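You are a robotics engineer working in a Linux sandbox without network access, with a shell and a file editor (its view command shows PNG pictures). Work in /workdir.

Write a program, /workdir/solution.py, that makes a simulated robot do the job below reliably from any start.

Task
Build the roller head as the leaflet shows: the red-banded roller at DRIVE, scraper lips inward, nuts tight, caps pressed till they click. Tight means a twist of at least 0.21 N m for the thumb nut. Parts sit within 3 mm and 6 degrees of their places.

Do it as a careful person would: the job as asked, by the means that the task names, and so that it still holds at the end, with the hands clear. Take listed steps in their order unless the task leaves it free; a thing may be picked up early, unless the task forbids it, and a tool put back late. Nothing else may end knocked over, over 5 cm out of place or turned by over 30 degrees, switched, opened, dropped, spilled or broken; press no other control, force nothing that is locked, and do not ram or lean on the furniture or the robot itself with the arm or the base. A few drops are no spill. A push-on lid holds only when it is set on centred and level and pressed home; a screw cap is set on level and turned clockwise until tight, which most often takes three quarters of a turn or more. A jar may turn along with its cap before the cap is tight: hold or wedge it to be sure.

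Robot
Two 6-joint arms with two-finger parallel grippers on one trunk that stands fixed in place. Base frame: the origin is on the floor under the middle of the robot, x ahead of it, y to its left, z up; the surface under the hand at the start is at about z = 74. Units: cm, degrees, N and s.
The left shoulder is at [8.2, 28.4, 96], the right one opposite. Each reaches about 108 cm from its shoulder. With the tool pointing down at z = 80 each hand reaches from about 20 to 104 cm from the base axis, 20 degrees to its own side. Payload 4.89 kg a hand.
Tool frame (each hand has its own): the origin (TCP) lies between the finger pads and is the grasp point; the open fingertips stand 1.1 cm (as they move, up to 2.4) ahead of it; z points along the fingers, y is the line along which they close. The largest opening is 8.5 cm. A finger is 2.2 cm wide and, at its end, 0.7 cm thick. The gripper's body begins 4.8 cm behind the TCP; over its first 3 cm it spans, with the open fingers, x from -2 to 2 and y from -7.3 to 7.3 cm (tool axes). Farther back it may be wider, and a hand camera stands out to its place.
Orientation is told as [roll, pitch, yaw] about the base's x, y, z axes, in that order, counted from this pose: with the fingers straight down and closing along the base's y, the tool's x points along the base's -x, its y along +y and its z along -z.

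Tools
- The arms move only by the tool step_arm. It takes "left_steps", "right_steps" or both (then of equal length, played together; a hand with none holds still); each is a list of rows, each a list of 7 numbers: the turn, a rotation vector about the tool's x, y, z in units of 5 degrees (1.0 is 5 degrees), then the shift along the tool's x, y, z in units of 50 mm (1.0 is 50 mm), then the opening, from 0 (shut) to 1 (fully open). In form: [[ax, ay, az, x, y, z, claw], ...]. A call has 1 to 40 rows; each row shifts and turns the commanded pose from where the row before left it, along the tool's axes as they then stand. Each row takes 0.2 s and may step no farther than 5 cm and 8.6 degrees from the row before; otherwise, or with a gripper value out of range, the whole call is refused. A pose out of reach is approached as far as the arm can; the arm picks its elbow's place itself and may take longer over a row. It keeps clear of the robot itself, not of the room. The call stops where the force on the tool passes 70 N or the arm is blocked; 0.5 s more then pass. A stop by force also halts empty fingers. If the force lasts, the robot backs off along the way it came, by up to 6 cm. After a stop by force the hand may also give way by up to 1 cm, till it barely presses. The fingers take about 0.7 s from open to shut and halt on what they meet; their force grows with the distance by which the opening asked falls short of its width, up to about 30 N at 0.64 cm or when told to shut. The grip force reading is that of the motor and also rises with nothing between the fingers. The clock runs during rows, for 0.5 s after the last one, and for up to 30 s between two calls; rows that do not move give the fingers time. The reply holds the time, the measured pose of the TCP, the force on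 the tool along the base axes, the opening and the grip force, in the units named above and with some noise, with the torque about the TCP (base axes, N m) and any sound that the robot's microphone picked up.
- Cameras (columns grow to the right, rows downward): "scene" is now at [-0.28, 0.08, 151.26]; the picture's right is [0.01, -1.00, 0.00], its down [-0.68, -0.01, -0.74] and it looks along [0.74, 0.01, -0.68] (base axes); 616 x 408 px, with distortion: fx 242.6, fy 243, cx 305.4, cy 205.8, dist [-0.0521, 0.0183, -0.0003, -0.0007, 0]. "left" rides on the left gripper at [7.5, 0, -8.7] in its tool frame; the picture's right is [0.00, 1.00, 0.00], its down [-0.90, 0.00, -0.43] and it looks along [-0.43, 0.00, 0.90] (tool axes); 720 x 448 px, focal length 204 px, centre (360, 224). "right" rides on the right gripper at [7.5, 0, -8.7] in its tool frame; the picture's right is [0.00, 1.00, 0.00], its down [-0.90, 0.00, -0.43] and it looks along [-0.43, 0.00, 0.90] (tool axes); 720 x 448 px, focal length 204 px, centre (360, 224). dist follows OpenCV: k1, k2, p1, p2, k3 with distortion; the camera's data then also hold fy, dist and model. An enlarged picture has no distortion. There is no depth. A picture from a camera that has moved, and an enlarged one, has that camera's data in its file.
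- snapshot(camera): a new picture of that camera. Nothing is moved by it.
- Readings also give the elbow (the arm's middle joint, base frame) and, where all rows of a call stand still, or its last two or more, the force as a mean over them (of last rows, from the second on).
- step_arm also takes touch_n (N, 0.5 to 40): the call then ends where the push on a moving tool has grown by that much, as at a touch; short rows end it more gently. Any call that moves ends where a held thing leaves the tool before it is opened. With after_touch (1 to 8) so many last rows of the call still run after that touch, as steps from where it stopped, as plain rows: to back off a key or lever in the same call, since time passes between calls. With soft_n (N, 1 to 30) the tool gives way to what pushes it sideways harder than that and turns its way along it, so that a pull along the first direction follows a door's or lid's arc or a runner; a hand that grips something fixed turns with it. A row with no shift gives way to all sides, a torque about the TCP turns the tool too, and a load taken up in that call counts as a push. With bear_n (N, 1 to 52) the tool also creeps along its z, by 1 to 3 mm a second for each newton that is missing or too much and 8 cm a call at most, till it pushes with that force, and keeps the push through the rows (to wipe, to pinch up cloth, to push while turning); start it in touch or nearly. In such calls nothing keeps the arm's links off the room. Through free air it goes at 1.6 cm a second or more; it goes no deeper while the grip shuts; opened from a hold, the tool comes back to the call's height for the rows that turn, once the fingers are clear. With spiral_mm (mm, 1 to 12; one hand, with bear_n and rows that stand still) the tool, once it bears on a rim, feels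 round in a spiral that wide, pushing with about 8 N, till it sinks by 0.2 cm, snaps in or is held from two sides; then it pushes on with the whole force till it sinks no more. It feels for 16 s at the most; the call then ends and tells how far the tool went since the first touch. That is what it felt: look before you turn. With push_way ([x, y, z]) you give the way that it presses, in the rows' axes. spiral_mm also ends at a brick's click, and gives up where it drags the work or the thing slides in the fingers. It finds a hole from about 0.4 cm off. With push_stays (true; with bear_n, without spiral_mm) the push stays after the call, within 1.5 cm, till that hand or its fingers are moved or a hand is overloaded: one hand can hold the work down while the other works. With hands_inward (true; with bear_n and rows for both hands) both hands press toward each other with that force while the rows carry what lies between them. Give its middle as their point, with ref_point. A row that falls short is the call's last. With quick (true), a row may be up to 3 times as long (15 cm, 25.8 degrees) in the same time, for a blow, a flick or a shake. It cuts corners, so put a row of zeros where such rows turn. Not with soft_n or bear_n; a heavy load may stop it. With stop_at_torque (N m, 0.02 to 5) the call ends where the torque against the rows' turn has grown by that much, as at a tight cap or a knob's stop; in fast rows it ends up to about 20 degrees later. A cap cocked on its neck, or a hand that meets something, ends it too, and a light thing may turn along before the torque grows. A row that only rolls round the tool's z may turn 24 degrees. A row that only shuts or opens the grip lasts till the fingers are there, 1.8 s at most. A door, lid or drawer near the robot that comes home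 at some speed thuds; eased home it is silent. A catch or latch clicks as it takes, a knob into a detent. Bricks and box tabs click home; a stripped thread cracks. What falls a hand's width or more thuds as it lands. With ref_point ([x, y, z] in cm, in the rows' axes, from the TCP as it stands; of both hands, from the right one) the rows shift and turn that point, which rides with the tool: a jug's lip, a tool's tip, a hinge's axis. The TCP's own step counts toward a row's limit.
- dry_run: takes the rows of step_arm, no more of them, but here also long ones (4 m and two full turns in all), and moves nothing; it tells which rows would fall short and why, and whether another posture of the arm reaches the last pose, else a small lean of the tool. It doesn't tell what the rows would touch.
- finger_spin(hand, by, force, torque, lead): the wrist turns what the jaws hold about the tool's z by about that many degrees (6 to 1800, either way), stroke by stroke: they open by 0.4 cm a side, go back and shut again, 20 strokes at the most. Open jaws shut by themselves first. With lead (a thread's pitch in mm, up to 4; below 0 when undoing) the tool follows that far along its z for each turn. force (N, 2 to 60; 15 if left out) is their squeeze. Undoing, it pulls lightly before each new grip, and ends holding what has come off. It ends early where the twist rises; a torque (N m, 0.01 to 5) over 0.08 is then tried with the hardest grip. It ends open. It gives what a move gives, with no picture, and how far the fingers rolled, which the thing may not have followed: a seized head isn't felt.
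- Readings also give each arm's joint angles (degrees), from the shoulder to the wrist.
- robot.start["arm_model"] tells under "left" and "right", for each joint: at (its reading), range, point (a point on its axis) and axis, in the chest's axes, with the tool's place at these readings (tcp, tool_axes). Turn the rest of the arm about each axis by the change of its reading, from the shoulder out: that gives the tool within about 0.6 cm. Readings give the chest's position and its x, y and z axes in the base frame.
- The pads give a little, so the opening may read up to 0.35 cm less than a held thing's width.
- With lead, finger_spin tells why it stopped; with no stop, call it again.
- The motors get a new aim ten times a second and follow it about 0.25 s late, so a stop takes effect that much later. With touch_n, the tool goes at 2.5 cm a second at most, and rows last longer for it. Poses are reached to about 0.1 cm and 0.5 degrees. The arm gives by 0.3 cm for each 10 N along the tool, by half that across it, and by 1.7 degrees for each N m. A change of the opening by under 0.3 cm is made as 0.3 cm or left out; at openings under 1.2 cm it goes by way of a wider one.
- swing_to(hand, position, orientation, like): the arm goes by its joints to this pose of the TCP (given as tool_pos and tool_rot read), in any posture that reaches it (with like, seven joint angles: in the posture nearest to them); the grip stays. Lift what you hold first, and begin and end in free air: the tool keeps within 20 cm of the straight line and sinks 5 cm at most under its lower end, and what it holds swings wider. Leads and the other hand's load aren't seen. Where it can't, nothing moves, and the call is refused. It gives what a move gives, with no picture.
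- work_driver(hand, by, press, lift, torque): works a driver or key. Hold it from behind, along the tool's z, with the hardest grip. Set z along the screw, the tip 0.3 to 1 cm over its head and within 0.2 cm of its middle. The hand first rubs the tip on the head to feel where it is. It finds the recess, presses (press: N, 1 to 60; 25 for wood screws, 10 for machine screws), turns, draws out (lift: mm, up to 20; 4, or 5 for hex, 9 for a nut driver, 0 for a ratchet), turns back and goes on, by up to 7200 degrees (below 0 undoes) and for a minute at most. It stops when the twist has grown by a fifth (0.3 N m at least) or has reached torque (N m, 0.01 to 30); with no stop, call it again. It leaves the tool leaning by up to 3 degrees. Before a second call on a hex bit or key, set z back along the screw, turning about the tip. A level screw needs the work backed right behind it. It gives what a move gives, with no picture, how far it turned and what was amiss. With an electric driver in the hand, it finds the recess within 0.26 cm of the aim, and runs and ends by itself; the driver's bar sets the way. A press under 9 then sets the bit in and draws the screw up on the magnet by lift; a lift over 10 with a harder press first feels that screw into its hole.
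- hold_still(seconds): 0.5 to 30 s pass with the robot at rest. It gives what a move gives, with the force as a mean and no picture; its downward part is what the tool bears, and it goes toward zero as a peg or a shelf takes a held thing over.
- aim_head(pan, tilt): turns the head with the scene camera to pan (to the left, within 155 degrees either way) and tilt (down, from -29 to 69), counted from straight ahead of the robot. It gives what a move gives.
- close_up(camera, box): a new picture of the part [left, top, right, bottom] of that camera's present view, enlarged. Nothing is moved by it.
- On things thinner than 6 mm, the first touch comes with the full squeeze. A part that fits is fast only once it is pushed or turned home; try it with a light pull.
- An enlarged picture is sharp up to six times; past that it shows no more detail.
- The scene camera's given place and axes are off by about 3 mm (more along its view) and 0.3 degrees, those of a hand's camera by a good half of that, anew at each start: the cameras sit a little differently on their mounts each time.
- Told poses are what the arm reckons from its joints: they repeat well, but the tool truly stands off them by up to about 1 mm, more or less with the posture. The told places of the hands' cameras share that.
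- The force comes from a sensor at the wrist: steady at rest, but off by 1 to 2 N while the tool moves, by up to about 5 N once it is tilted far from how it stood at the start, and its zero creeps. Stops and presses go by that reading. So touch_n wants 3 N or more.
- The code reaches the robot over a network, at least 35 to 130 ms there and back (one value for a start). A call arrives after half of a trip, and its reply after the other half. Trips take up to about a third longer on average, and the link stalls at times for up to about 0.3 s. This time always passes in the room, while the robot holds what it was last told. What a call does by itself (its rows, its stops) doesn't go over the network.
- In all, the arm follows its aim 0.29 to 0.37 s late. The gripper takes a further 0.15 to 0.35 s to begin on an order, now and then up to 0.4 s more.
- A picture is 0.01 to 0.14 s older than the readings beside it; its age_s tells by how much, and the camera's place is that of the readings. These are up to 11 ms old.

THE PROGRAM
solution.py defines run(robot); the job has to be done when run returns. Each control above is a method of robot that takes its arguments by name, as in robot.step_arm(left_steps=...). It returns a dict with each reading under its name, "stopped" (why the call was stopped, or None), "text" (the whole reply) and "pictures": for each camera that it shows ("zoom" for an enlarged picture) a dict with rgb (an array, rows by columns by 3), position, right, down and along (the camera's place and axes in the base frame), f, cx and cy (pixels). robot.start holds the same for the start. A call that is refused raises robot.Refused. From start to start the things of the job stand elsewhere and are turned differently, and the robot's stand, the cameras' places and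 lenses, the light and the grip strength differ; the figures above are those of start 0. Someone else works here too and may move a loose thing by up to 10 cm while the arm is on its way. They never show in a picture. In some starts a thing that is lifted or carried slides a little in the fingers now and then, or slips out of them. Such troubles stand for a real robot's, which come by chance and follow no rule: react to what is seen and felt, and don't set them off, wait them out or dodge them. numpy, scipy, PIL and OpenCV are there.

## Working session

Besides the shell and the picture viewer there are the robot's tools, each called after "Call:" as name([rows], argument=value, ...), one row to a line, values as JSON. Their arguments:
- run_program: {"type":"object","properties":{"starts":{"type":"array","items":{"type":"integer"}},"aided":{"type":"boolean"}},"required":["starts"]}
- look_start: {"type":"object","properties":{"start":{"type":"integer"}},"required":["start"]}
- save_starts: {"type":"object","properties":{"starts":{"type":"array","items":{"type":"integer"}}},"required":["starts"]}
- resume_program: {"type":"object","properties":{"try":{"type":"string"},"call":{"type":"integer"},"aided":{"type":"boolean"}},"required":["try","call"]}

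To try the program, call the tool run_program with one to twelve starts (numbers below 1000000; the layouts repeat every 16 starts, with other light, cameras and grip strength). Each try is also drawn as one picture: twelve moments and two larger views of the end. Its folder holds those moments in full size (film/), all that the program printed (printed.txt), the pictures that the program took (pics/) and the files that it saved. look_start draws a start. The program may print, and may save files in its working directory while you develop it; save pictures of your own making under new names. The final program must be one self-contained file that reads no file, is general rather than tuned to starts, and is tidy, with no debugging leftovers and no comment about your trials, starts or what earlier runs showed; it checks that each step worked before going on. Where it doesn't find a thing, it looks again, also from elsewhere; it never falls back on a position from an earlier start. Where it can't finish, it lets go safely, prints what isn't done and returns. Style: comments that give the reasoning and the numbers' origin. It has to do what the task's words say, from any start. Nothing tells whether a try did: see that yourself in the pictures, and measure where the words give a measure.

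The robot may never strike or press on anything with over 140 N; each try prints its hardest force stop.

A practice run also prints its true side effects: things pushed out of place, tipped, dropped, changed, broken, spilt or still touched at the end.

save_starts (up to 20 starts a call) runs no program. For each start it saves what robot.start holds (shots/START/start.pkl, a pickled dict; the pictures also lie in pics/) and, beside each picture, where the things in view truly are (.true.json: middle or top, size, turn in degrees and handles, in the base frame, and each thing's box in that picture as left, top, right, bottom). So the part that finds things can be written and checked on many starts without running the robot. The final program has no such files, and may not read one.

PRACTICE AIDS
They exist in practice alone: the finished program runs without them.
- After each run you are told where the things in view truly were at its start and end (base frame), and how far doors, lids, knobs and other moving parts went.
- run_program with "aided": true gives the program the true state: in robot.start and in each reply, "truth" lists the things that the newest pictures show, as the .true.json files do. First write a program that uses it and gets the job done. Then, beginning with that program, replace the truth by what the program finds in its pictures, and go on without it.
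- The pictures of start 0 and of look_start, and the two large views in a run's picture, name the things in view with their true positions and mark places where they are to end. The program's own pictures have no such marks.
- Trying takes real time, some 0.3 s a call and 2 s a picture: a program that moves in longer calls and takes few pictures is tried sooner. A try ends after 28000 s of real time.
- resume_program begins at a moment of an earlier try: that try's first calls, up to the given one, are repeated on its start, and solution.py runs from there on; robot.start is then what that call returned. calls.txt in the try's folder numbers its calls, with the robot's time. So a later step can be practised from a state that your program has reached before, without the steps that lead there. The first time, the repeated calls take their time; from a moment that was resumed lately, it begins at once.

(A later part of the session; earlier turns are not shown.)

```bash
cd /workdir; cat src/a_geom.py src/b_kin.py src/c_shape.py src/d_parts.py
```

```text
import contextlib
import copy
import functools
import itertools
import re

import cv2
import numpy as np
from scipy.spatial.transform import Rotation

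# ---------------------------------------------------------------------------
# Poses: 4 x 4 matrices in cm, angles in degrees
# ---------------------------------------------------------------------------

X, Y, Z = np.eye(3)
HANDS = ("left", "right")
DOWN = np.diag([-1.0, 1.0, -1.0, 1.0])  # the tool's axes at roll, pitch, yaw 0


def unit(v):
    v = np.asarray(v, float)
    return v / np.maximum(np.linalg.norm(v, axis=-1, keepdims=True), 1e-12)


def shift(*v):
    pose = np.eye(4)
    pose[:3, 3] = v[0] if len(v) == 1 else v
    return pose


def turn(axis, degrees=None):
    """A turn about the origin: axis and angle, or one rotation vector in degrees."""
    vector = np.asarray(axis, float) if degrees is None else unit(axis) * degrees
    pose = np.eye(4)
    pose[:3, :3] = cv2.Rodrigues(np.radians(vector))[0]
    return pose


def turn_about(point, axis, degrees=None):
    return shift(point) @ turn(axis, degrees) @ shift(-np.asarray(point))


def turn_onto(a, b):
    """The shortest turn that takes direction a to direction b."""
    a, b = unit(a), unit(b)
    axis = np.cross(a, b)
    if np.linalg.norm(axis) < 1e-9:
        axis = np.cross(a, X if abs(a[0]) < 0.9 else Y)
    return turn(axis, angle_between(a, b))


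def inverse(pose):
    out = np.eye(4)
    out[:3, :3] = pose[:3, :3].T
    out[:3, 3] = -pose[:3, :3].T @ pose[:3, 3]
    return out


def apply(pose, points):
    return np.asarray(points, float) @ pose[:3, :3].T + pose[:3, 3]


def placed(pose, position):
    out = pose.copy()
    out[:3, 3] = position
    return out


def turn_vector(pose):
    return np.degrees(Rotation.from_matrix(pose[:3, :3]).as_rotvec())


def angle_between(a, b):
    return np.degrees(np.arccos(np.clip(unit(a) @ unit(b), -1, 1)))


def bearing(v):
    return np.degrees(np.arctan2(v[1], v[0]))


def wrap(angle, period=360.0):
    return (angle + period / 2) % period - period / 2


def gap(a, b):
    """Distance and angle between two poses."""
    return np.linalg.norm(a[:3, 3] - b[:3, 3]), np.linalg.norm(turn_vector(inverse(a) @ b))


def between(a, b, step=4.5, swing=8.0):
    """Evenly spaced poses after a, up to and with b."""
    distance, angle = gap(a, b)
    count = int(max(1, np.ceil(distance / step - 1e-6), np.ceil(angle / swing - 1e-6)))
    vector = turn_vector(inverse(a) @ b)
    return [placed(a @ turn(vector * k), a[:3, 3] + k * (b[:3, 3] - a[:3, 3]))
            for k in np.arange(1, count + 1) / count]


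def filled(way):
    """The poses of a way, with more between them, at most 1.5 cm apart."""
    return np.array([way[0]] + [pose for pair in zip(way, way[1:]) for pose in between(*pair, 1.5)])


def circle(count):
    angles = 2 * np.pi * np.arange(count) / count
    return np.stack([np.cos(angles), np.sin(angles), 0 * angles], 1)


# ---------------------------------------------------------------------------
# Arm kinematics
# ---------------------------------------------------------------------------

class Linkage:
    """Closed-form kinematics of one arm, with the lengths read from the robot's arm model.

    Joint 1 swings a vertical plane, joints 2 to 4 bend in it, 5 and 6 aim and roll the tool.
    """

    def __init__(self, hand, start):
        model = start["arm_model"][hand]
        points = np.array(model["point"]) + start["chest position"]
        tcp = np.array(model["tcp"]) + start["chest position"]
        across = unit(model["axis"][1])
        self.side = 1.0 if hand == "left" else -1.0
        self.base = points[0]

        def in_plane(a, b):
            return np.linalg.norm(np.cross(b - a, across))

        self.upper = in_plane(points[1], points[3])
        self.fore = in_plane(points[3], points[4])
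        self.offset = (points[5] - self.base) @ across
        self.wrist = np.linalg.norm(points[6] - points[5] - ((points[6] - points[5]) @ unit(
            model["axis"][6])) * unit(model["axis"][6]))
        self.tool = abs((tcp - points[5]) @ unit(model["axis"][6]))
        self.limits = np.array(model["range"])[[0, 1, 3, 4, 5, 6]]

    def joints(self, poses):
        """Joint angles for an array of tool poses; nan where the arm is too short."""
        poses = np.asarray(poses)
        along, closing = poses[..., :3, 2], poses[..., :3, 1]
        centre = poses[..., :3, 3] - self.tool * along - self.base
        with np.errstate(invalid="ignore"):
            swing = np.arctan2(centre[..., 1], centre[..., 0]) - np.arcsin(
                self.offset / np.hypot(centre[..., 0], centre[..., 1]))
            out = np.stack([np.cos(swing), np.sin(swing), 0 * swing], -1)
            across = np.cross(Z, out)
            fifth = unit(np.cross(along, across))
            wrist = centre - self.wrist * fifth
            r, h = (wrist * out).sum(-1), wrist[..., 2]
            elbow = np.arccos((r * r + h * h - self.upper ** 2 - self.fore ** 2)
                              / (2 * self.upper * self.fore))
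        lift = np.arctan2(r, h) - np.arctan2(self.fore * np.sin(elbow),
                                             self.upper + self.fore * np.cos(elbow))
        pitch = lift + elbow + np.arctan2(fifth[..., 2], (fifth * out).sum(-1))
        yaw = np.arccos(np.clip(-self.side * (along * across).sum(-1), -1, 1))
        roll = np.arctan2((closing * fifth).sum(-1), (closing * np.cross(fifth, along)).sum(-1))
        return np.degrees(np.stack([-self.side * swing, lift, elbow, pitch, yaw,
                                    -self.side * roll], -1))

    def frames(self, joints):
        """Tool poses, and the elbow and the three wrist points, for an array of joint angles."""
        swing, lift, elbow, pitch, yaw, roll = np.moveaxis(np.radians(joints), -1, 0)[..., None]
        swing, roll = -self.side * swing, -self.side * roll
        out = np.cos(swing) * X + np.sin(swing) * Y
        across = np.cross(Z, out)
        knee = self.base + self.upper * (np.sin(lift) * out + np.cos(lift) * Z)
        first = knee + self.fore * (np.sin(lift + elbow) * out + np.cos(lift + elbow) * Z)
        second = first + self.offset * across
        rise = pitch - lift - elbow
        fifth = np.cos(rise) * out + np.sin(rise) * Z
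        third = second + self.wrist * fifth
        along = np.sin(yaw) * np.cross(across, fifth) - self.side * np.cos(yaw) * across
        closing = np.sin(roll) * fifth + np.cos(roll) * np.cross(fifth, along)
        poses = np.zeros(along.shape[:-1] + (4, 4))
        poses[..., :3, :] = np.stack([np.cross(closing, along), closing, along,
                                      third + self.tool * along], -1)
        poses[..., 3, 3] = 1
        return poses, np.stack([knee, first, second, third], -2)

    def usable(self, joints):
        """Inside the limits, and clear of the stretched elbow and the aligned wrist."""
        inside = ((joints > self.limits[:, 0] + 4) & (joints < self.limits[:, 1] - 4)).all(-1)
        return inside & (joints[..., 2] > 14) & (abs(joints[..., 4] - 90) < 68)


# ---------------------------------------------------------------------------
# Shapes: the edges that a camera sees, and the solids that hide or get in the way
# ---------------------------------------------------------------------------

class Drum:
    """A solid cylinder along z."""

    def __init__(self, radius, low, high, x=0.0, y=0.0):
        self.radius, self.low, self.high, self.at = radius, low, high, np.array([x, y])

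    def side_distance(self, xy):
        return np.hypot(xy[..., 0] - self.at[0], xy[..., 1] - self.at[1]) - self.radius

    def side_span(self, xy, ray, skin):
        xy = xy - self.at
        a = np.maximum((ray * ray).sum(-1), 1e-12)
        b = (xy * ray).sum(-1) / a
        root = b * b - ((xy * xy).sum(-1) - (self.radius - skin) ** 2) / a
        half = np.sqrt(np.maximum(root, 0))
        return -b - half, np.where(root > 0, half - b, -np.inf)

    def outline(self):
        return self.at + self.radius * circle(16)[:, :2]


class Prism:
    """A convex outline, given counterclockwise, drawn out along z."""

    def __init__(self, corners, low, high):
        self.corners, self.low, self.high = np.array(corners, float), low, high
        sides = unit(np.roll(self.corners, -1, 0) - self.corners)
        self.normals = np.stack([sides[:, 1], -sides[:, 0]], 1)
        self.reach = (self.normals * self.corners).sum(1)

    def side_distance(self, xy):
        beyond = xy @ self.normals.T - self.reach
        if len(self.reach) == 4:  # near enough for the corners of boxes
            outside = np.linalg.norm(np.maximum(beyond, 0), axis=-1)
            return np.where(outside > 0, outside, beyond.max(-1))
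        return beyond.max(-1)

    def side_span(self, xy, ray, skin):
        rate = ray @ self.normals.T
        rate = np.where(abs(rate) < 1e-9, 1e-9, rate)
        at = (self.reach - skin - xy @ self.normals.T) / rate
        return np.where(rate < 0, at, -np.inf).max(-1), np.where(rate > 0, at, np.inf).min(-1)

    def outline(self):
        return self.corners


def rectangle(length, width, x=0.0, y=0.0):
    return np.array([[1, 1], [-1, 1], [-1, -1], [1, -1]]) * [length / 2, width / 2] + [x, y]


class Shape:
    """Edge samples and convex solids, both in the thing's own axes."""

    def __init__(self, spacing=0.12):
        self.spacing = spacing
        self.edges = np.zeros((0, 4, 3))  # point, tangent and the normals of the two faces
        self.limbs = []  # drums whose outline depends on the viewpoint
        self.bores = []  # circles at the foot of a hole's chamfer, with the height of its mouth
        self.solids = []
        self.bulk = []  # solids that get in the way but hide little, such as a ring of teeth

    def _add(self, *columns):
        self.edges = np.concatenate([self.edges, np.stack(np.broadcast_arrays(*columns), 1)])

    def line(self, a, b, face, other=None):
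        a, b = np.array(a, float), np.array(b, float)
        count = max(2, int(np.linalg.norm(b - a) / self.spacing))
        along = (np.arange(count)[:, None] + 0.7) / (count + 0.4)
        self._add(a + along * (b - a), unit(b - a), face, face if other is None else other)

    def ring(self, radius, z, facing, x=0.0, y=0.0, outer=False):
        """A circle on the face that looks up (facing 1), down (-1) or neither way (0)."""
        out = circle(max(12, int(2 * np.pi * radius / self.spacing)))
        face = facing * Z if facing else out
        self._add(radius * out + [x, y, z], np.cross(Z, out), face, out if outer else face)

    def bore(self, radius, z, facing, mouth):
        self.bores.append((radius, z, facing, mouth))

    def loop(self, corners, z, facing, outer=False):
        for a, b in zip(corners, np.roll(corners, -1, 0)):
            side = np.cross(unit([*(b - a), 0]), Z)
            self.line([*a, z], [*b, z], facing * Z, side if outer else None)

    def drum(self, radius, low, high, x=0.0, y=0.0, bevel=(0, 0)):
        """A cylinder; bevel gives the chamfer at each end, or None where it joins a wider part."""
        ends = [low + (bevel[0] or 0), high - (bevel[1] or 0)]
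        self.limbs.append(Drum(radius, *ends, x, y))
        self.solids.append(self.limbs[-1])
        for end, z, chamfer, facing in zip(ends, (low, high), bevel, (-1, 1)):
            self.ring(radius, end, 0 if chamfer is None else facing, x, y, outer=True)
            if chamfer:
                self.ring(radius - chamfer, z, facing, x, y)
                self.solids.append(Drum(radius - chamfer, min(z, end), max(z, end), x, y))

    def prism(self, corners, low, high, solid=True):
        self.loop(corners, low, -1, outer=True)
        self.loop(corners, high, 1, outer=True)
        sides = np.cross(unit(np.c_[np.roll(corners, -1, 0) - corners, 0 * corners[:, 0]]), Z)
        for corner, after, before in zip(corners, sides, np.roll(sides, 1, 0)):
            self.line([*corner, low], [*corner, high], after, before)
        if solid:
            self.solids.append(Prism(corners, low, high))

    def distance(self, points):
        """Signed distance from points to the nearest solid."""
        best = np.full(points.shape[:-1], np.inf)
        for solid in self.solids + self.bulk:
            side = solid.side_distance(points[..., :2])
            end = np.maximum(solid.low - points[..., 2], points[..., 2] - solid.high)
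            best = np.minimum(best, np.where((side > 0) & (end > 0), np.hypot(side, end),
                                             np.maximum(side, end)))
        return best

    def hides(self, points, eye, skin=0.025):
        """Which of the lines from points to eye pass through a solid."""
        ray = eye - points
        rise = np.where(abs(ray[:, 2]) < 1e-9, 1e-9, ray[:, 2])
        hidden = np.zeros(len(points), bool)
        for solid in self.solids:
            enter, leave = solid.side_span(points[:, :2], ray[:, :2], skin)
            low = (solid.low + skin - points[:, 2]) / rise
            high = (solid.high - skin - points[:, 2]) / rise
            hidden |= (np.maximum(np.maximum(enter, np.minimum(low, high)), 0)
                       < np.minimum(np.minimum(leave, np.maximum(low, high)), 1))
        return hidden

    def seen_from(self, eye):
        """Points and tangents of the edges that show from eye."""
        points, tangents, first, second = np.moveaxis(self.edges, 1, 0)
        ray = unit(eye - points)
        facing = np.maximum((ray * first).sum(1), (ray * second).sum(1)) > 0.05
        points, tangents = [points[facing]], [tangents[facing]]
        for limb in self.limbs:
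            away = eye[:2] - limb.at
            if np.linalg.norm(away) > 1.5 * limb.radius:
                heights = np.arange(limb.low + self.spacing / 2, limb.high, self.spacing)
                spread = np.arccos(limb.radius / np.linalg.norm(away))
                for angle in np.arctan2(away[1], away[0]) + np.array([-spread, spread]):
                    foot = [*(limb.at + limb.radius * np.array([np.cos(angle), np.sin(angle)])), 0]
                    points.append(foot + heights[:, None] * Z)
                    tangents.append(np.tile(Z, (len(heights), 1)))
        points, tangents = np.concatenate(points), np.concatenate(tangents)
        keep = ~self.hides(points, eye)
        points, tangents = [points[keep]], [tangents[keep]]
        for radius, z, facing, mouth in self.bores:
            if facing * unit(eye - mouth * Z)[2] > 0.72:  # the whole 45 degree chamfer shows
                out = circle(int(2 * np.pi * radius / self.spacing))
                points.append(radius * out + z * Z)
                tangents.append(np.cross(Z, out))
        return np.concatenate(points), np.concatenate(tangents)

    def corners(self):
        """Points that span the solids."""
        return np.concatenate([np.c_[s.outline(), np.full(len(s.outline()), z)]
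                               for s in self.solids + self.bulk for z in (s.low, s.high)])

    def skin(self, spacing=1.0):
        """Points all over the sides of the solids."""
        points = []
        for solid in self.solids + self.bulk:
            outline = solid.outline()
            rim = np.concatenate([np.linspace(a, b, int(np.linalg.norm(b - a) / spacing) + 1, False)
                                  for a, b in zip(outline, np.roll(outline, -1, 0))])
            for z in np.linspace(solid.low, solid.high, int((solid.high - solid.low) / spacing) + 2):
                points.append(np.c_[rim, np.full(len(rim), z)])
        points = np.concatenate(points)
        return points[np.unique(np.round(points / 0.4), axis=0, return_index=True)[1]]


class Group:
    """Shapes that move as one, each with its pose in the group's axes."""

    spacing = 0.15

    def __init__(self, members):
        self.members = members

    def seen_from(self, eye):
        points, tangents = [], []
        for shape, pose in self.members:
            stride = max(1, round(self.spacing / shape.spacing))
            own = shape.seen_from(apply(inverse(pose), eye))
            points.append(apply(pose, own[0][::stride]))
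            tangents.append(own[1][::stride] @ pose[:3, :3].T)
        points, tangents = np.concatenate(points), np.concatenate(tangents)
        for shape, pose in self.members:
            keep = ~shape.hides(apply(inverse(pose), points), apply(inverse(pose), eye))
            points, tangents = points[keep], tangents[keep]
        return points, tangents


# ---------------------------------------------------------------------------
# The kit.  Sizes were measured by fitting these models to close-up pictures.
# Every part's z points up as built, from its underside.  The frame's x points toward DRIVE.
# ---------------------------------------------------------------------------

AXLE, POST = 2.6, 8.0  # distance of the roller axes and of the posts from the frame's middle
BASE_TOP, SHOULDER, STUD_TOP = 2.2, 12.1, 14.6
PLATE_TOP = SHOULDER + 1.0
ROLLER_FOOT = BASE_TOP + 0.8 - 1.6  # the barrel rests on the bush's flange
SQUARE_FOOT = 12.6  # on a roller, where the square for the gears begins
TOOTH = 360 / 16
PITCH = 0.125  # of the M8 studs
MAT_TOP = 0.8


def toothed(count, flank):
    """The outline of a wheel whose tooth has these (radius, half width) pairs."""
    half = [(np.sqrt(radius ** 2 - width ** 2), width, 0) for radius, width in flank]
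    tooth = [(x, -y, 0) for x, y, _ in half] + half[::-1]
    return np.concatenate([apply(turn(Z, 360 * i / count), tooth)[:, :2] for i in range(count)])


def frame_shape():
    shape = Shape(0.15)
    shape.prism(rectangle(20, 9), 1.0, BASE_TOP)
    shape.solids.append(Prism(rectangle(19, 8), 0, 1.0))
    for end in (1, -1):
        shape.ring(0.97, BASE_TOP, 1, end * AXLE)
        shape.prism(rectangle(1.2, 1.2, end * POST), BASE_TOP, SHOULDER)
        shape.drum(0.38, SHOULDER, STUD_TOP, end * POST, bevel=(None, 0.1))
    return shape


def bush_shape():
    shape = Shape(0.07)
    shape.drum(0.9, 0, 1.0, bevel=(0.1, None))
    shape.drum(1.3, 1.0, 1.8, bevel=(0, 0.04))
    shape.ring(0.75, 1.8, 1)
    shape.bore(0.62, 1.67, 1, 1.8)
    shape.bore(0.62, 0.12, -1, 0)
    return shape


def roller_shape(square_top, banded):
    shape = Shape(0.1)
    shape.drum(0.6, 0, 1.6, bevel=(0.1, None))
    shape.drum(2.5, 1.6, 10.6, bevel=(0.1, 0.1))
    shape.drum(0.6, 10.6, SQUARE_FOOT, bevel=(None, 0.09))
    shape.prism(rectangle(0.83, 0.83), SQUARE_FOOT, square_top)
    shape.drum(0.3, square_top, square_top + 1, bevel=(None, 0.07))
    for z in (2.1, 2.5, 9.7, 10.1) if banded else ():
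        shape.ring(2.5, z, 0)
    return shape


def scraper_shape():
    """The lip points along x; the two ends are alike."""
    shape = Shape(0.12)
    body, lip = rectangle(2, 2), np.array([[1, -0.5], [2.76, -0.09], [2.76, 0.09], [1, 0.5]])
    shape.prism(np.concatenate([body[:4], lip]), 0, 9.6, solid=False)
    shape.solids += [Prism(body, 0, 9.6), Prism(lip, 0, 9.6)]
    shape.loop(rectangle(1.25, 1.25), 0, -1)
    shape.loop(rectangle(1.25, 1.25), 9.6, 1)
    return shape


def plate_shape():
    shape = Shape(0.12)
    shape.prism(rectangle(19.4, 5.4), 0, 1.0)
    for end, (z, facing) in itertools.product((1, -1), ((0, -1), (1.0, 1))):
        shape.ring(0.99, z, facing, end * AXLE)
        shape.ring(0.52, z, facing, end * POST)
    return shape


def nut_shape():
    shape = Shape(0.07)
    shape.drum(0.85, 0, 0.4, bevel=(0, None))
    shape.drum(1.4, 0.4, 1.6, bevel=(0.1, 0.1))
    shape.ring(0.46, 1.6, 1)
    shape.ring(0.46, 0, -1)
    return shape


def wheel_shape(outline, thickness, hub, bevel):
    """A gear or the sprocket: a toothed disc, a hub on top and a square bore."""
    shape = Shape(0.08)
    shape.loop(outline, thickness, 1)
    shape.loop(outline, 0, -1)
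    radii = np.linalg.norm(outline, axis=1)
    shape.solids.append(Drum(radii.min(), 0, thickness))
    shape.bulk.append(Drum(radii.max(), 0, thickness))
    shape.drum(hub, thickness, 1.4, bevel=(None, bevel))
    shape.loop(rectangle(0.86, 0.86), 1.4, 1)
    shape.loop(rectangle(0.86, 0.86), 0, -1)
    return shape


def cap_shape():
    shape = Shape(0.06)
    shape.drum(0.9, 0, 1.4, bevel=(0, 0.2))
    shape.ring(0.44, 0, -1)
    shape.bore(0.32, 0.12, -1, 0)
    return shape


def mat_shape(for_rollers):
    """Either mat, x pointing away from the robot, with the holders that stand up from it."""
    shape = Shape(0.3)
    shape.loop(rectangle(26.1, 25.2), MAT_TOP - 0.1, 1)  # its edges are rounded
    shape.solids.append(Prism(rectangle(26.1, 25.2), 0, MAT_TOP))
    for end in (1, -1):
        if for_rollers:
            shape.drum(1.64, MAT_TOP, 2.6, 8.35, 5.2 * end, bevel=(None, 0))
            shape.prism(rectangle(1.07, 1.07, -1.55, 1.3 + 5.4 * end), MAT_TOP, 2.8)
        else:
            shape.prism(rectangle(7.4, 0.7, 8.1, 5.2 * end), MAT_TOP, MAT_TOP + 1.0)
    return shape


def leaflet_shape():
    """An A3 sheet.  x runs up it, from the middle of the part that shows against the table."""
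    shape = Shape(0.4)
    shape.loop(rectangle(29.7, 42, 7), 0, 1)
    shape.solids.append(Prism(rectangle(29.7, 42, 7), -0.4, 0))
    return shape


def spins(span, step):
    return [turn(Z, angle) for angle in np.arange(np.ceil(span / step - 1e-6)) * step]


def lying(*rolls):
    """On its side, pointing any way, after each of these turns about its own axis."""
    return [spin @ turn(Y, 90) @ turn(Z, roll) for spin in spins(360, 12) for roll in rolls]


def over(height):
    """The turn that stands a thing of this height on its head, in the same place."""
    return turn_about(Z * height / 2, X, 180)


class Kind:
    """A sort of thing.

    colour, blob   its tint, and the width (cm) of the patch that it makes in a picture
    count          how many there are
    rests          the orientations in which it can lie on a level top
    twins          moves after which it looks nearly the same, to be told apart by small edges
    same           moves after which it is the same
    """

    def __init__(self, name, shape, colour, blob, count, rests, twins=(), same=(np.eye(4),)):
        self.name, self.shape, self.colour, self.blob, self.count = name, shape, colour, blob, count
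        self.rests, self.twins, self.same = rests, list(twins), np.array(same)
        self.hull, self.skin = shape.corners(), shape.skin()
        low, high = self.hull.min(0), self.hull.max(0)
        grid = np.stack(np.meshgrid(*np.linspace(low, high, 23)[1::2].T), -1).reshape(-1, 3)
        inside = grid[shape.distance(grid) < 0]
        self.middle = Z * inside[:, 2].mean()
        self.core = inside[np.linspace(0, len(inside) - 1, 37).astype(int)]
        self.radius = np.linalg.norm(self.hull - self.middle, axis=1).max()


def either_way(rests):
    return rests + [rest @ turn(X, 180) for rest in rests]


def round_kind(name, shape, colour, blob, count):
    return Kind(name, shape, colour, blob, count, either_way([np.eye(4)]) + lying(0)[::2],
                [over(shape.corners()[:, 2].max())], spins(360, 15))


def roller_kind(name, square_top, banded):
    return Kind(name, roller_shape(square_top, banded), "white", 5, 1, [np.eye(4)] + lying(0),
                spins(90, 10)[1:] + [over(12.2)], spins(360, 15))


def wheel_kind(name, teeth, flank, sizes, colour, count):
    pitch = 360 / teeth
    return Kind(name, wheel_shape(toothed(teeth, flank), *sizes), colour, 4, count,
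                either_way(spins(pitch, pitch / 4)), spins(90 if teeth == 16 else 360, pitch)[1:],
                spins(360, 90))


ASKEW = [turn(Z, angle) for angle in range(-30, 31, 6)]  # mats and leaflet face the robot
ROLLER_MAT = Kind("roller mat", mat_shape(True), "purple", 20, 1, ASKEW)
PLATE_MAT = Kind("plate mat", mat_shape(False), "purple", 20, 1, ASKEW)
LEAFLET = Kind("leaflet", leaflet_shape(), "white", 25, 1, [spin @ turn(Y, -60) for spin in ASKEW])
FRAME = Kind("frame", frame_shape(), "white", 9, 1, spins(180, 10))
PLATE = Kind("plate", plate_shape(), "white", 5, 1, spins(180, 8),
             same=[spin @ flip for spin in spins(360, 180) for flip in (np.eye(4), over(1.0))])
DRIVE = roller_kind("drive roller", 15.4, True)
IDLE = roller_kind("idle roller", 14.0, False)
SCRAPER = Kind("scraper", scraper_shape(), "blue", 3, 2, spins(360, 20) + lying(90, 180),
               spins(360, 90)[1:], [np.eye(4), over(9.6)])
GEAR = wheel_kind("gear", 16, [(2.2, 0.27), (2.6, 0.2), (2.9, 0.095)], (1.0, 1.3, 0), "cream", 2)
SPROCKET = wheel_kind("sprocket", 13, [(1.75, 0.31), (2.2, 0.09)], (0.4, 1.2, 0.06), "grey", 1)
BUSH = round_kind("bush", bush_shape(), "bronze", 2.2, 4)
NUT = round_kind("nut", nut_shape(), "black", 2.4, 2)
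RED_CAP = round_kind("red cap", cap_shape(), "red", 1.6, 1)
GREEN_CAP = round_kind("green cap", cap_shape(), "green", 1.6, 1)
ROLLERS = (DRIVE, IDLE)
CAPS = (RED_CAP, GREEN_CAP)
MATS = (ROLLER_MAT, PLATE_MAT)
FIXTURES = (*MATS, LEAFLET)
PARTS = (PLATE, DRIVE, IDLE, SCRAPER, GEAR, SPROCKET, BUSH, NUT, RED_CAP, GREEN_CAP)  # large first
```

```bash
cd /workdir; cat src/e_view.py src/f_body.py src/g_bench.py
```

```text
# ---------------------------------------------------------------------------
# Pictures, and fitting a shape's edges to them
# ---------------------------------------------------------------------------

def sample(image, pixels):
    """Bilinear values at an array of pixel positions."""
    flat = np.asarray(pixels, np.float32).reshape(-1, 2)
    pad = -len(flat) % 256  # remap wants a map with short sides
    grid = np.concatenate([flat, np.zeros((pad, 2), np.float32)]).reshape(-1, 256, 2)
    values = cv2.remap(image, grid, None, cv2.INTER_LINEAR, borderMode=cv2.BORDER_REPLICATE)
    return values.reshape(len(flat) + pad, -1)[:len(flat)].reshape(*np.shape(pixels)[:-1], -1)


class View:
    """An undistorted picture with its camera, and the (shape, pose) pairs that block its sight."""

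    def __init__(self, rgb, pose, focal, centre, blockers=()):
        self.rgb, self.focal, self.centre = rgb, focal, np.array(centre, float)
        self.pose, self.blockers = pose, list(blockers)
        self.size = np.array(rgb.shape[1::-1])
        self._slopes = {}

    @property
    def eye(self):
        return self.pose[:3, 3]

    def project(self, points):
        local = (np.asarray(points, float) - self.eye) @ self.pose[:3, :3]
        return local[..., :2] / np.maximum(local[..., 2:], 0.5) * self.focal + self.centre

    def scale(self, point):
        """Pixels per cm at a point."""
        return self.focal / max((point - self.eye) @ self.pose[:3, 2], 0.5)

    def rays(self, pixels):
        flat = (np.asarray(pixels, float) - self.centre) / self.focal
        return np.concatenate([flat, np.ones_like(flat[..., :1])], -1) @ self.pose[:3, :3].T

    def at_height(self, pixels, z):
        rays = self.rays(pixels)
        return self.eye + rays * (z - self.eye[2]) / np.minimum(rays[..., 2:], -0.02)

    def around(self, point, radius, scale=np.inf):
        """The piece that shows radius cm round a point, at no more than scale pixels per cm."""
        centre, half = self.project(point), 1.3 * radius * self.scale(point) + 8
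        low = np.clip(centre - half, 0, self.size - 16).astype(int)
        high = np.clip(centre + half, low + 16, self.size).astype(int)
        rgb, shrink = self.rgb[low[1]:high[1], low[0]:high[0]], min(1, scale / self.scale(point))
        if shrink < 1:
            rgb = cv2.resize(rgb, None, fx=shrink, fy=shrink, interpolation=cv2.INTER_AREA)
        return View(rgb, self.pose, self.focal * shrink, (self.centre - low + 0.5) * shrink - 0.5,
                    self.blockers)

    def shows(self, points, margin=4):
        pixels = self.project(points)
        free = ((pixels > margin) & (pixels < self.size - margin)).all(-1)
        for shape, pose in self.blockers:
            back = inverse(pose)
            free[free] = ~shape.hides(apply(back, points[free]), apply(back, self.eye))
        return free

    def slopes(self, level):
        """Colour gradients of the picture halved so many times, in units of the weakest edge
        that counts: well over the grain, and about 2 % of the local brightness per pixel."""
        if level not in self._slopes:
            image = self.rgb.astype(np.float32)
            for _ in range(level):
                image = cv2.pyrDown(image)
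            image = cv2.GaussianBlur(image, (0, 0), 0.7)
            pair = [cv2.Scharr(image, cv2.CV_32F, *order, scale=1 / 32)
                    for order in ((1, 0), (0, 1))]
            grain = np.quantile(np.linalg.norm(pair[0][::3, ::3], axis=-1), 0.4)
            weakest = 1.0 + 2.5 * grain + 0.015 * cv2.blur(image.mean(-1), (9, 9))
            self._slopes[level] = [slope / weakest[..., None] for slope in pair]
        return self._slopes[level]

    def edges_across(self, pixels, normals, level, reach):
        """Offsets (pixels) and weights (0 to 1) of the edges that cross each normal."""
        steps = np.arange(-reach - 1, reach + 2)
        spots = pixels[:, None] / 2 ** level + steps[:, None] * normals[:, None]
        gx, gy = (sample(slope, spots) for slope in self.slopes(level))
        nx, ny = normals[:, 0, None, None], normals[:, 1, None, None]
        across = np.linalg.norm(gx * nx + gy * ny, axis=-1)
        along = np.linalg.norm(gy * nx - gx * ny, axis=-1)[:, 1:-1]
        before, peak, after = across[:, :-2], across[:, 1:-1], across[:, 2:]
        fine = 0.5 * (before - after) / np.minimum(before + after - 2 * peak, -1e-6)
        power = np.maximum(peak ** 2 - 4 * along ** 2, 0)  # within 27 degrees of the model's edge
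        weights = np.where((peak > before) & (peak >= after), power / (power + 1), 0)
        return (steps[1:-1] + np.clip(fine, -0.5, 0.5)) * 2 ** level, weights

    def outline(self, shape, pose, limit):
        """At most limit edge points of a shape that show here, with their pixels and normals."""
        points, tangents = shape.seen_from(apply(inverse(pose), self.eye))
        points, tangents = apply(pose, points), tangents @ pose[:3, :3].T
        whole = len(points)
        if whole > limit:
            keep = np.linspace(0, whole - 1, limit).astype(int)
            points, tangents = points[keep], tangents[keep]
        pixels = self.project(points)
        ahead = self.project(points + 0.01 * tangents) - pixels
        keep = self.shows(points)
        share = keep.mean() if whole else 0.0
        keep &= np.linalg.norm(ahead, axis=1) > 0.002 * self.scale(pose[:3, 3])  # not end-on
        return points[keep], pixels[keep], unit(ahead[keep]) @ [[0, 1], [-1, 0]], share

    def agreement(self, shape, pose):
        """The length of a shape's edges that the picture bears out, less a due for all of them."""
        _, pixels, normals, _ = self.outline(shape, pose, 3000)
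        if not len(pixels):
            return 0.0
        offsets, weights = self.edges_across(pixels, normals, 0, 3)
        return ((weights * np.exp(-0.5 * offsets ** 2)).max(1) - 0.35).sum() * shape.spacing

    def rates(self, points, normals, pivot):
        """Pixels along each normal per cm of shift and per degree of turn about the pivot."""
        axes = self.pose[:3, :3]
        local = (points - self.eye) @ axes
        moved = np.c_[normals, -(normals * local[:, :2]).sum(1) / local[:, 2]] @ axes.T
        moved *= self.focal / local[:, 2:]
        return np.c_[moved, np.radians(np.cross(points - pivot, moved))]


def stiffness(shifts, turns, axes=np.eye(3)):
    """The information matrix of a belief with these spreads (cm, degrees) along given axes."""
    basis = np.kron(np.eye(2), axes)
    spreads = np.r_[np.broadcast_to(shifts, 3), np.broadcast_to(turns, 3)]
    return basis @ np.diag(1 / spreads ** 2) @ basis.T


def nudged(pose, change):
    return placed(turn(change[3:]) @ pose, pose[:3, 3] + change[:3])


def difference(pose, reference):
    return np.r_[pose[:3, 3] - reference[:3, 3], turn_vector(pose @ inverse(reference))]


class Fit:
    """A shape's pose, drawn from a guess onto the edges in some views.

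    Every edge sample is shared softly among the picture edges near it, and the pull narrows
    from about slack (cm) to one pixel.  score is the share of samples that end on an edge,
    share the part of the outline that could be seen, and information what the pictures tell.
    """

    def __init__(self, shape, guess, views, slack, belief, limit=500):
        self.pose, self.score, self.share = guess, 0.0, 0.0
        self.information = np.zeros((6, 6))
        scales = [view.scale(guess[:3, 3]) for view in views]
        while True:
            spreads = [max(1.0, slack * scale) for scale in scales]
            if not self._settle(shape, views, spreads, guess, belief, limit):
                self.score = 0.0
                return
            if max(spreads) <= 1.0:
                return
            slack *= 0.55

    def _settle(self, shape, views, spreads, guess, belief, limit):
        blocks, shares = [], []
        for view, spread in zip(views, spreads):
            points, pixels, normals, share = view.outline(shape, self.pose, limit)
            shares.append(share)
            if len(points) > 12:
                level = int(np.clip(np.log2(spread / 1.5), 0, 3))
                blocks.append((view.rates(points, normals, self.pose[:3, 3]),
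                               *view.edges_across(pixels, normals, level,
                                                  int(3 * spread / 2 ** level) + 1), spread))
        self.share = max(shares)
        if not blocks:
            return False
        change, offset = np.zeros(6), difference(self.pose, guess)
        for _ in range(5):
            self.information, pull, hits = np.zeros((6, 6)), np.zeros(6), []
            for rates, offsets, weights, spread in blocks:
                near = weights * np.exp(-0.5 * ((offsets - (rates @ change)[:, None]) / spread) ** 2)
                total = near.sum(1)
                target = (near * offsets).sum(1) / np.maximum(total, 1e-9)
                # Neighbouring samples err together: a view counts as 60 of them at most.
                trust = total / (total + 0.15) * min(1, 60 / len(total)) / (0.7 * spread) ** 2
                self.information += (rates.T * trust) @ rates
                pull += (rates.T * trust) @ target
                hits.append(near.max(1))
            change = np.linalg.solve(self.information + belief, pull - belief @ offset)
        self.pose, self.score = nudged(self.pose, change), np.concatenate(hits).mean()
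        return True


# ---------------------------------------------------------------------------
# The robot's own body.  The finger linkage was measured in pictures of the gripper.
# ---------------------------------------------------------------------------

FULL_OPENING = 8.5
PAD = 1.1  # half the width of a finger
LENS = shift(7.5, 0, -8.7) @ turn(Y, -25.5) @ turn(Z, 90)  # the hand camera in the tool's axes
SIDEWAYS = turn(X + Y + Z, 120)  # for outlines drawn in the tool's y and z


def fingertip(opening):
    """How far the tips stand ahead of the TCP: the fingers swing on 5.75 cm links."""
    return np.sqrt(5.75 ** 2 - (opening / 2 - 0.57) ** 2) - 3.3


def finger_links(opening):
    """One finger's links as (end, end, half width, half thickness), the ends in y and z."""
    y, tip, shut = opening / 2, fingertip(opening), 1 - opening / FULL_OPENING
    inner, outer = (y + 0.75, tip - 4.45), (y + 2.55, tip - 5.1)
    knuckle = (6.2 - 0.7 * shut, 2.4 * shut - 8.7)
    return [(inner, (1.3, -7.75), 1.95, 0.65), (inner, outer, 1.35, 0.75),
            (outer, knuckle, 1.35, 0.8), (knuckle, (3.1, -8.4), 1.35, 0.9)]


@functools.lru_cache(maxsize=None)
def hand_balls(opening):
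    """Balls (x, y, z, radius) that fill the hand.  The pads are bare points, to be exact."""
    finger = [(x, opening / 2 + side * (0.75 + 0.19 * back), fingertip(opening) - back, 0)
              for back in (0, 0.6, 1.3, 2.1, 2.9, 3.7) for side in (0, 1)
              for x in np.linspace(-PAD, PAD, 4 if back < 1 else 3)]
    for a, b, half, radius in finger_links(opening):
        finger += [(x, *point, radius) for point in np.linspace(a, b, 4)
                   for x in (radius - half, half - radius)]
    body = [(x, y, -7.9, 1.7) for x in (-2, 0, 2) for y in (-2, 0, 2)]
    body += [(0, 0, z, 4.6) for z in (-11.5, -14.5, -18)]
    body += [(-4.6, y, z, 2.0) for y in (-1.2, 1.2) for z in (-9.4, -12)]
    body += [(8.7, 0, -10.1, 2.5), (5.8, 0, -11, 2.2)]  # the camera and its bracket
    return np.concatenate([finger, np.array(finger) * [1, -1, 1, 1], body])


@functools.lru_cache(maxsize=None)
def finger_shape(opening):
    """Both fingers as they block the hand camera's sight, drawn 2 mm larger, in SIDEWAYS axes."""
    y, tip = opening / 2, fingertip(opening)
    pieces = [([(y - 0.12, tip + 0.2), (y - 0.12, tip - 4.4), (y + 1.8, tip - 4.4),
                (y + 0.95, tip + 0.2)], PAD), (rectangle(4, 6, 2, -9.2), 3.0)]
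    for a, b, half, radius in finger_links(opening):
        along = unit(np.subtract(b, a)) * (radius + 0.1)
        across = along @ [[0, 1], [-1, 0]]
        pieces.append(([a - along - across, b + along - across, b + along + across,
                        a - along + across], half))
    shape = Shape()
    for corners, half in pieces:
        for outline in (np.array(corners), np.array(corners)[::-1] * [-1, 1]):
            shape.solids.append(Prism(outline, -half - 0.2, half + 0.2))
    return shape


def points_as_balls(points):
    return np.c_[points, np.zeros(len(points))]


def carried(poses, balls):
    """Balls at each of several poses: an array of poses by balls by 4."""
    out = np.empty((len(poses), balls.shape[-2], 4), np.float32)
    out[..., :3] = balls[..., :3] @ poses[:, :3, :3].transpose(0, 2, 1) + poses[:, None, :3, 3]
    out[..., 3] = balls[..., 3]
    return out


def arm_balls(linkage, joints):
    """Balls along the forearm and round the three wrist housings, for an array of postures."""
    mix = np.array([[0.45, 0.55, 0, 0], [0.3, 0.7, 0, 0], [0.15, 0.85, 0, 0], [0, 1, 0, 0],
                    [0, 0.5, 0.5, 0], [0, 0, 1, 0], [0, 0, 0.5, 0.5], [0, 0, 0, 1]])
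    centres = mix @ linkage.frames(joints)[1]
    radii = np.broadcast_to([5.5, 5.5, 5.5, 7.2, 5.5, 7.2, 5.5, 7.2], centres.shape[:-1])
    return np.concatenate([centres, radii[..., None]], -1).astype(np.float32)


# ---------------------------------------------------------------------------
# What stands where
# ---------------------------------------------------------------------------

TABLE = 74.0  # the task's figure; the hand cameras refine it
AMPLE = 4.0  # gaps wider than this are not told apart


class Trouble(Exception):
    """Something did not work; it may be tried again."""

    weight = 1  # how much of a step's patience it uses up


class Dropped(Trouble):
    """A part has slipped out of the fingers."""


class Missing(Trouble):
    """A thing was looked for everywhere in vain."""

    weight = 7


class Thing:
    def __init__(self, kind, pose, inspected=False):
        self.kind, self.pose = kind, pose
        self.inspected = inspected  # seen from near by a hand camera since it last moved
        self.built = self.held = False

    @property
    def loose(self):
        return self.kind in PARTS and not self.built and not self.held

    @property
    def margin(self):
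        """The berth that it is given: its place may be off, and what is tall topples at a touch."""
        if self.built or self.kind is FRAME:
            return 0.0
        tall = self.loose and np.ptp(self.hull()[:, 2]) > 8
        return (0.1 if self.inspected or self.kind in FIXTURES else 0.5) + 0.6 * tall

    @property
    def middle(self):
        return apply(self.pose, self.kind.middle)

    @property
    def tilt(self):
        return angle_between(self.pose[:3, 2], Z)

    def hull(self):
        return apply(self.pose, self.kind.hull)

    def gaps(self, balls):
        """For each row of balls, the least distance to this thing."""
        hull = self.hull()
        near = np.ones(balls.shape[:-1], bool)
        for axis, (low, high) in enumerate(zip(hull.min(0), hull.max(0))):
            near &= abs(balls[..., axis] - (low + high) / 2) - balls[..., 3] < (high - low) / 2 + AMPLE
        gaps = np.full(near.shape, AMPLE, np.float32)
        if near.any():
            close = balls[near]
            gaps[near] = self.kind.shape.distance(apply(inverse(self.pose), close[:, :3])) - close[:, 3]
        return np.minimum(gaps.min(-1), AMPLE)


class Bench:
    """The table with the frame, the parts, and the fixtures that must only be kept clear of."""

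    def __init__(self):
        self.height = TABLE
        self.outline = None  # the table top's corners
        self.things = []

    def all(self, *kinds):
        return [thing for thing in self.things if thing.kind in kinds]

    @property
    def frame(self):
        if not self.all(FRAME):
            raise Trouble("the frame is not to be seen")
        return self.all(FRAME)[0]

    @property
    def standing(self):
        """The frame and all that is built on it."""
        return [self.frame] + [thing for thing in self.things if thing.built]

    def assembly(self):
        """All that stands as one thing, since the parts soon hide most of the frame."""
        kind, back = copy.copy(FRAME), inverse(self.frame.pose)
        kind.shape = Group([(thing.kind.shape, back @ thing.pose) for thing in self.standing])
        return Thing(kind, self.frame.pose)

    def inside(self, point):
        """How far a point lies inside the table's edge."""
        return cv2.pointPolygonTest(self.outline, (float(point[0]), float(point[1])), True)

    def floor(self, kind, point):
        """The height on which a thing of this kind would rest at a point."""
        for mat in self.all(*MATS) if kind not in FIXTURES else ():
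            if abs(apply(inverse(mat.pose), point)[:2]).max() < 12.8:
                return self.height + MAT_TOP + (kind is PLATE and mat.kind is PLATE_MAT)  # on its rails
        return self.height

    def ledges(self):
        """The built things on which a dropped part may come to lie, the upper first."""
        return [plate for plate in self.all(PLATE) if plate.built] + self.all(FRAME)

    def gaps(self, balls, without=()):
        """Gaps between rows of balls and the table, then each thing near them."""
        gaps = [np.minimum((balls[..., 2] - balls[..., 3]).min(-1) - self.height, AMPLE)]
        flat = balls.reshape(-1, 4)
        low, high = (flat[:, :3] - flat[:, 3:]).min(0), (flat[:, :3] + flat[:, 3:]).max(0)
        for thing in self.things:
            hull = thing.hull()
            if thing not in without and (hull.min(0) < high + AMPLE).all() and (hull.max(0) > low - AMPLE).all():
                gaps.append(thing.gaps(balls) - thing.margin)
        return np.array(gaps)

    def move_frame(self, pose):
        """Takes a better pose for the frame; all that is built goes along."""
        change = pose @ inverse(self.frame.pose)
        for thing in self.standing:
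            thing.pose = change @ thing.pose
```

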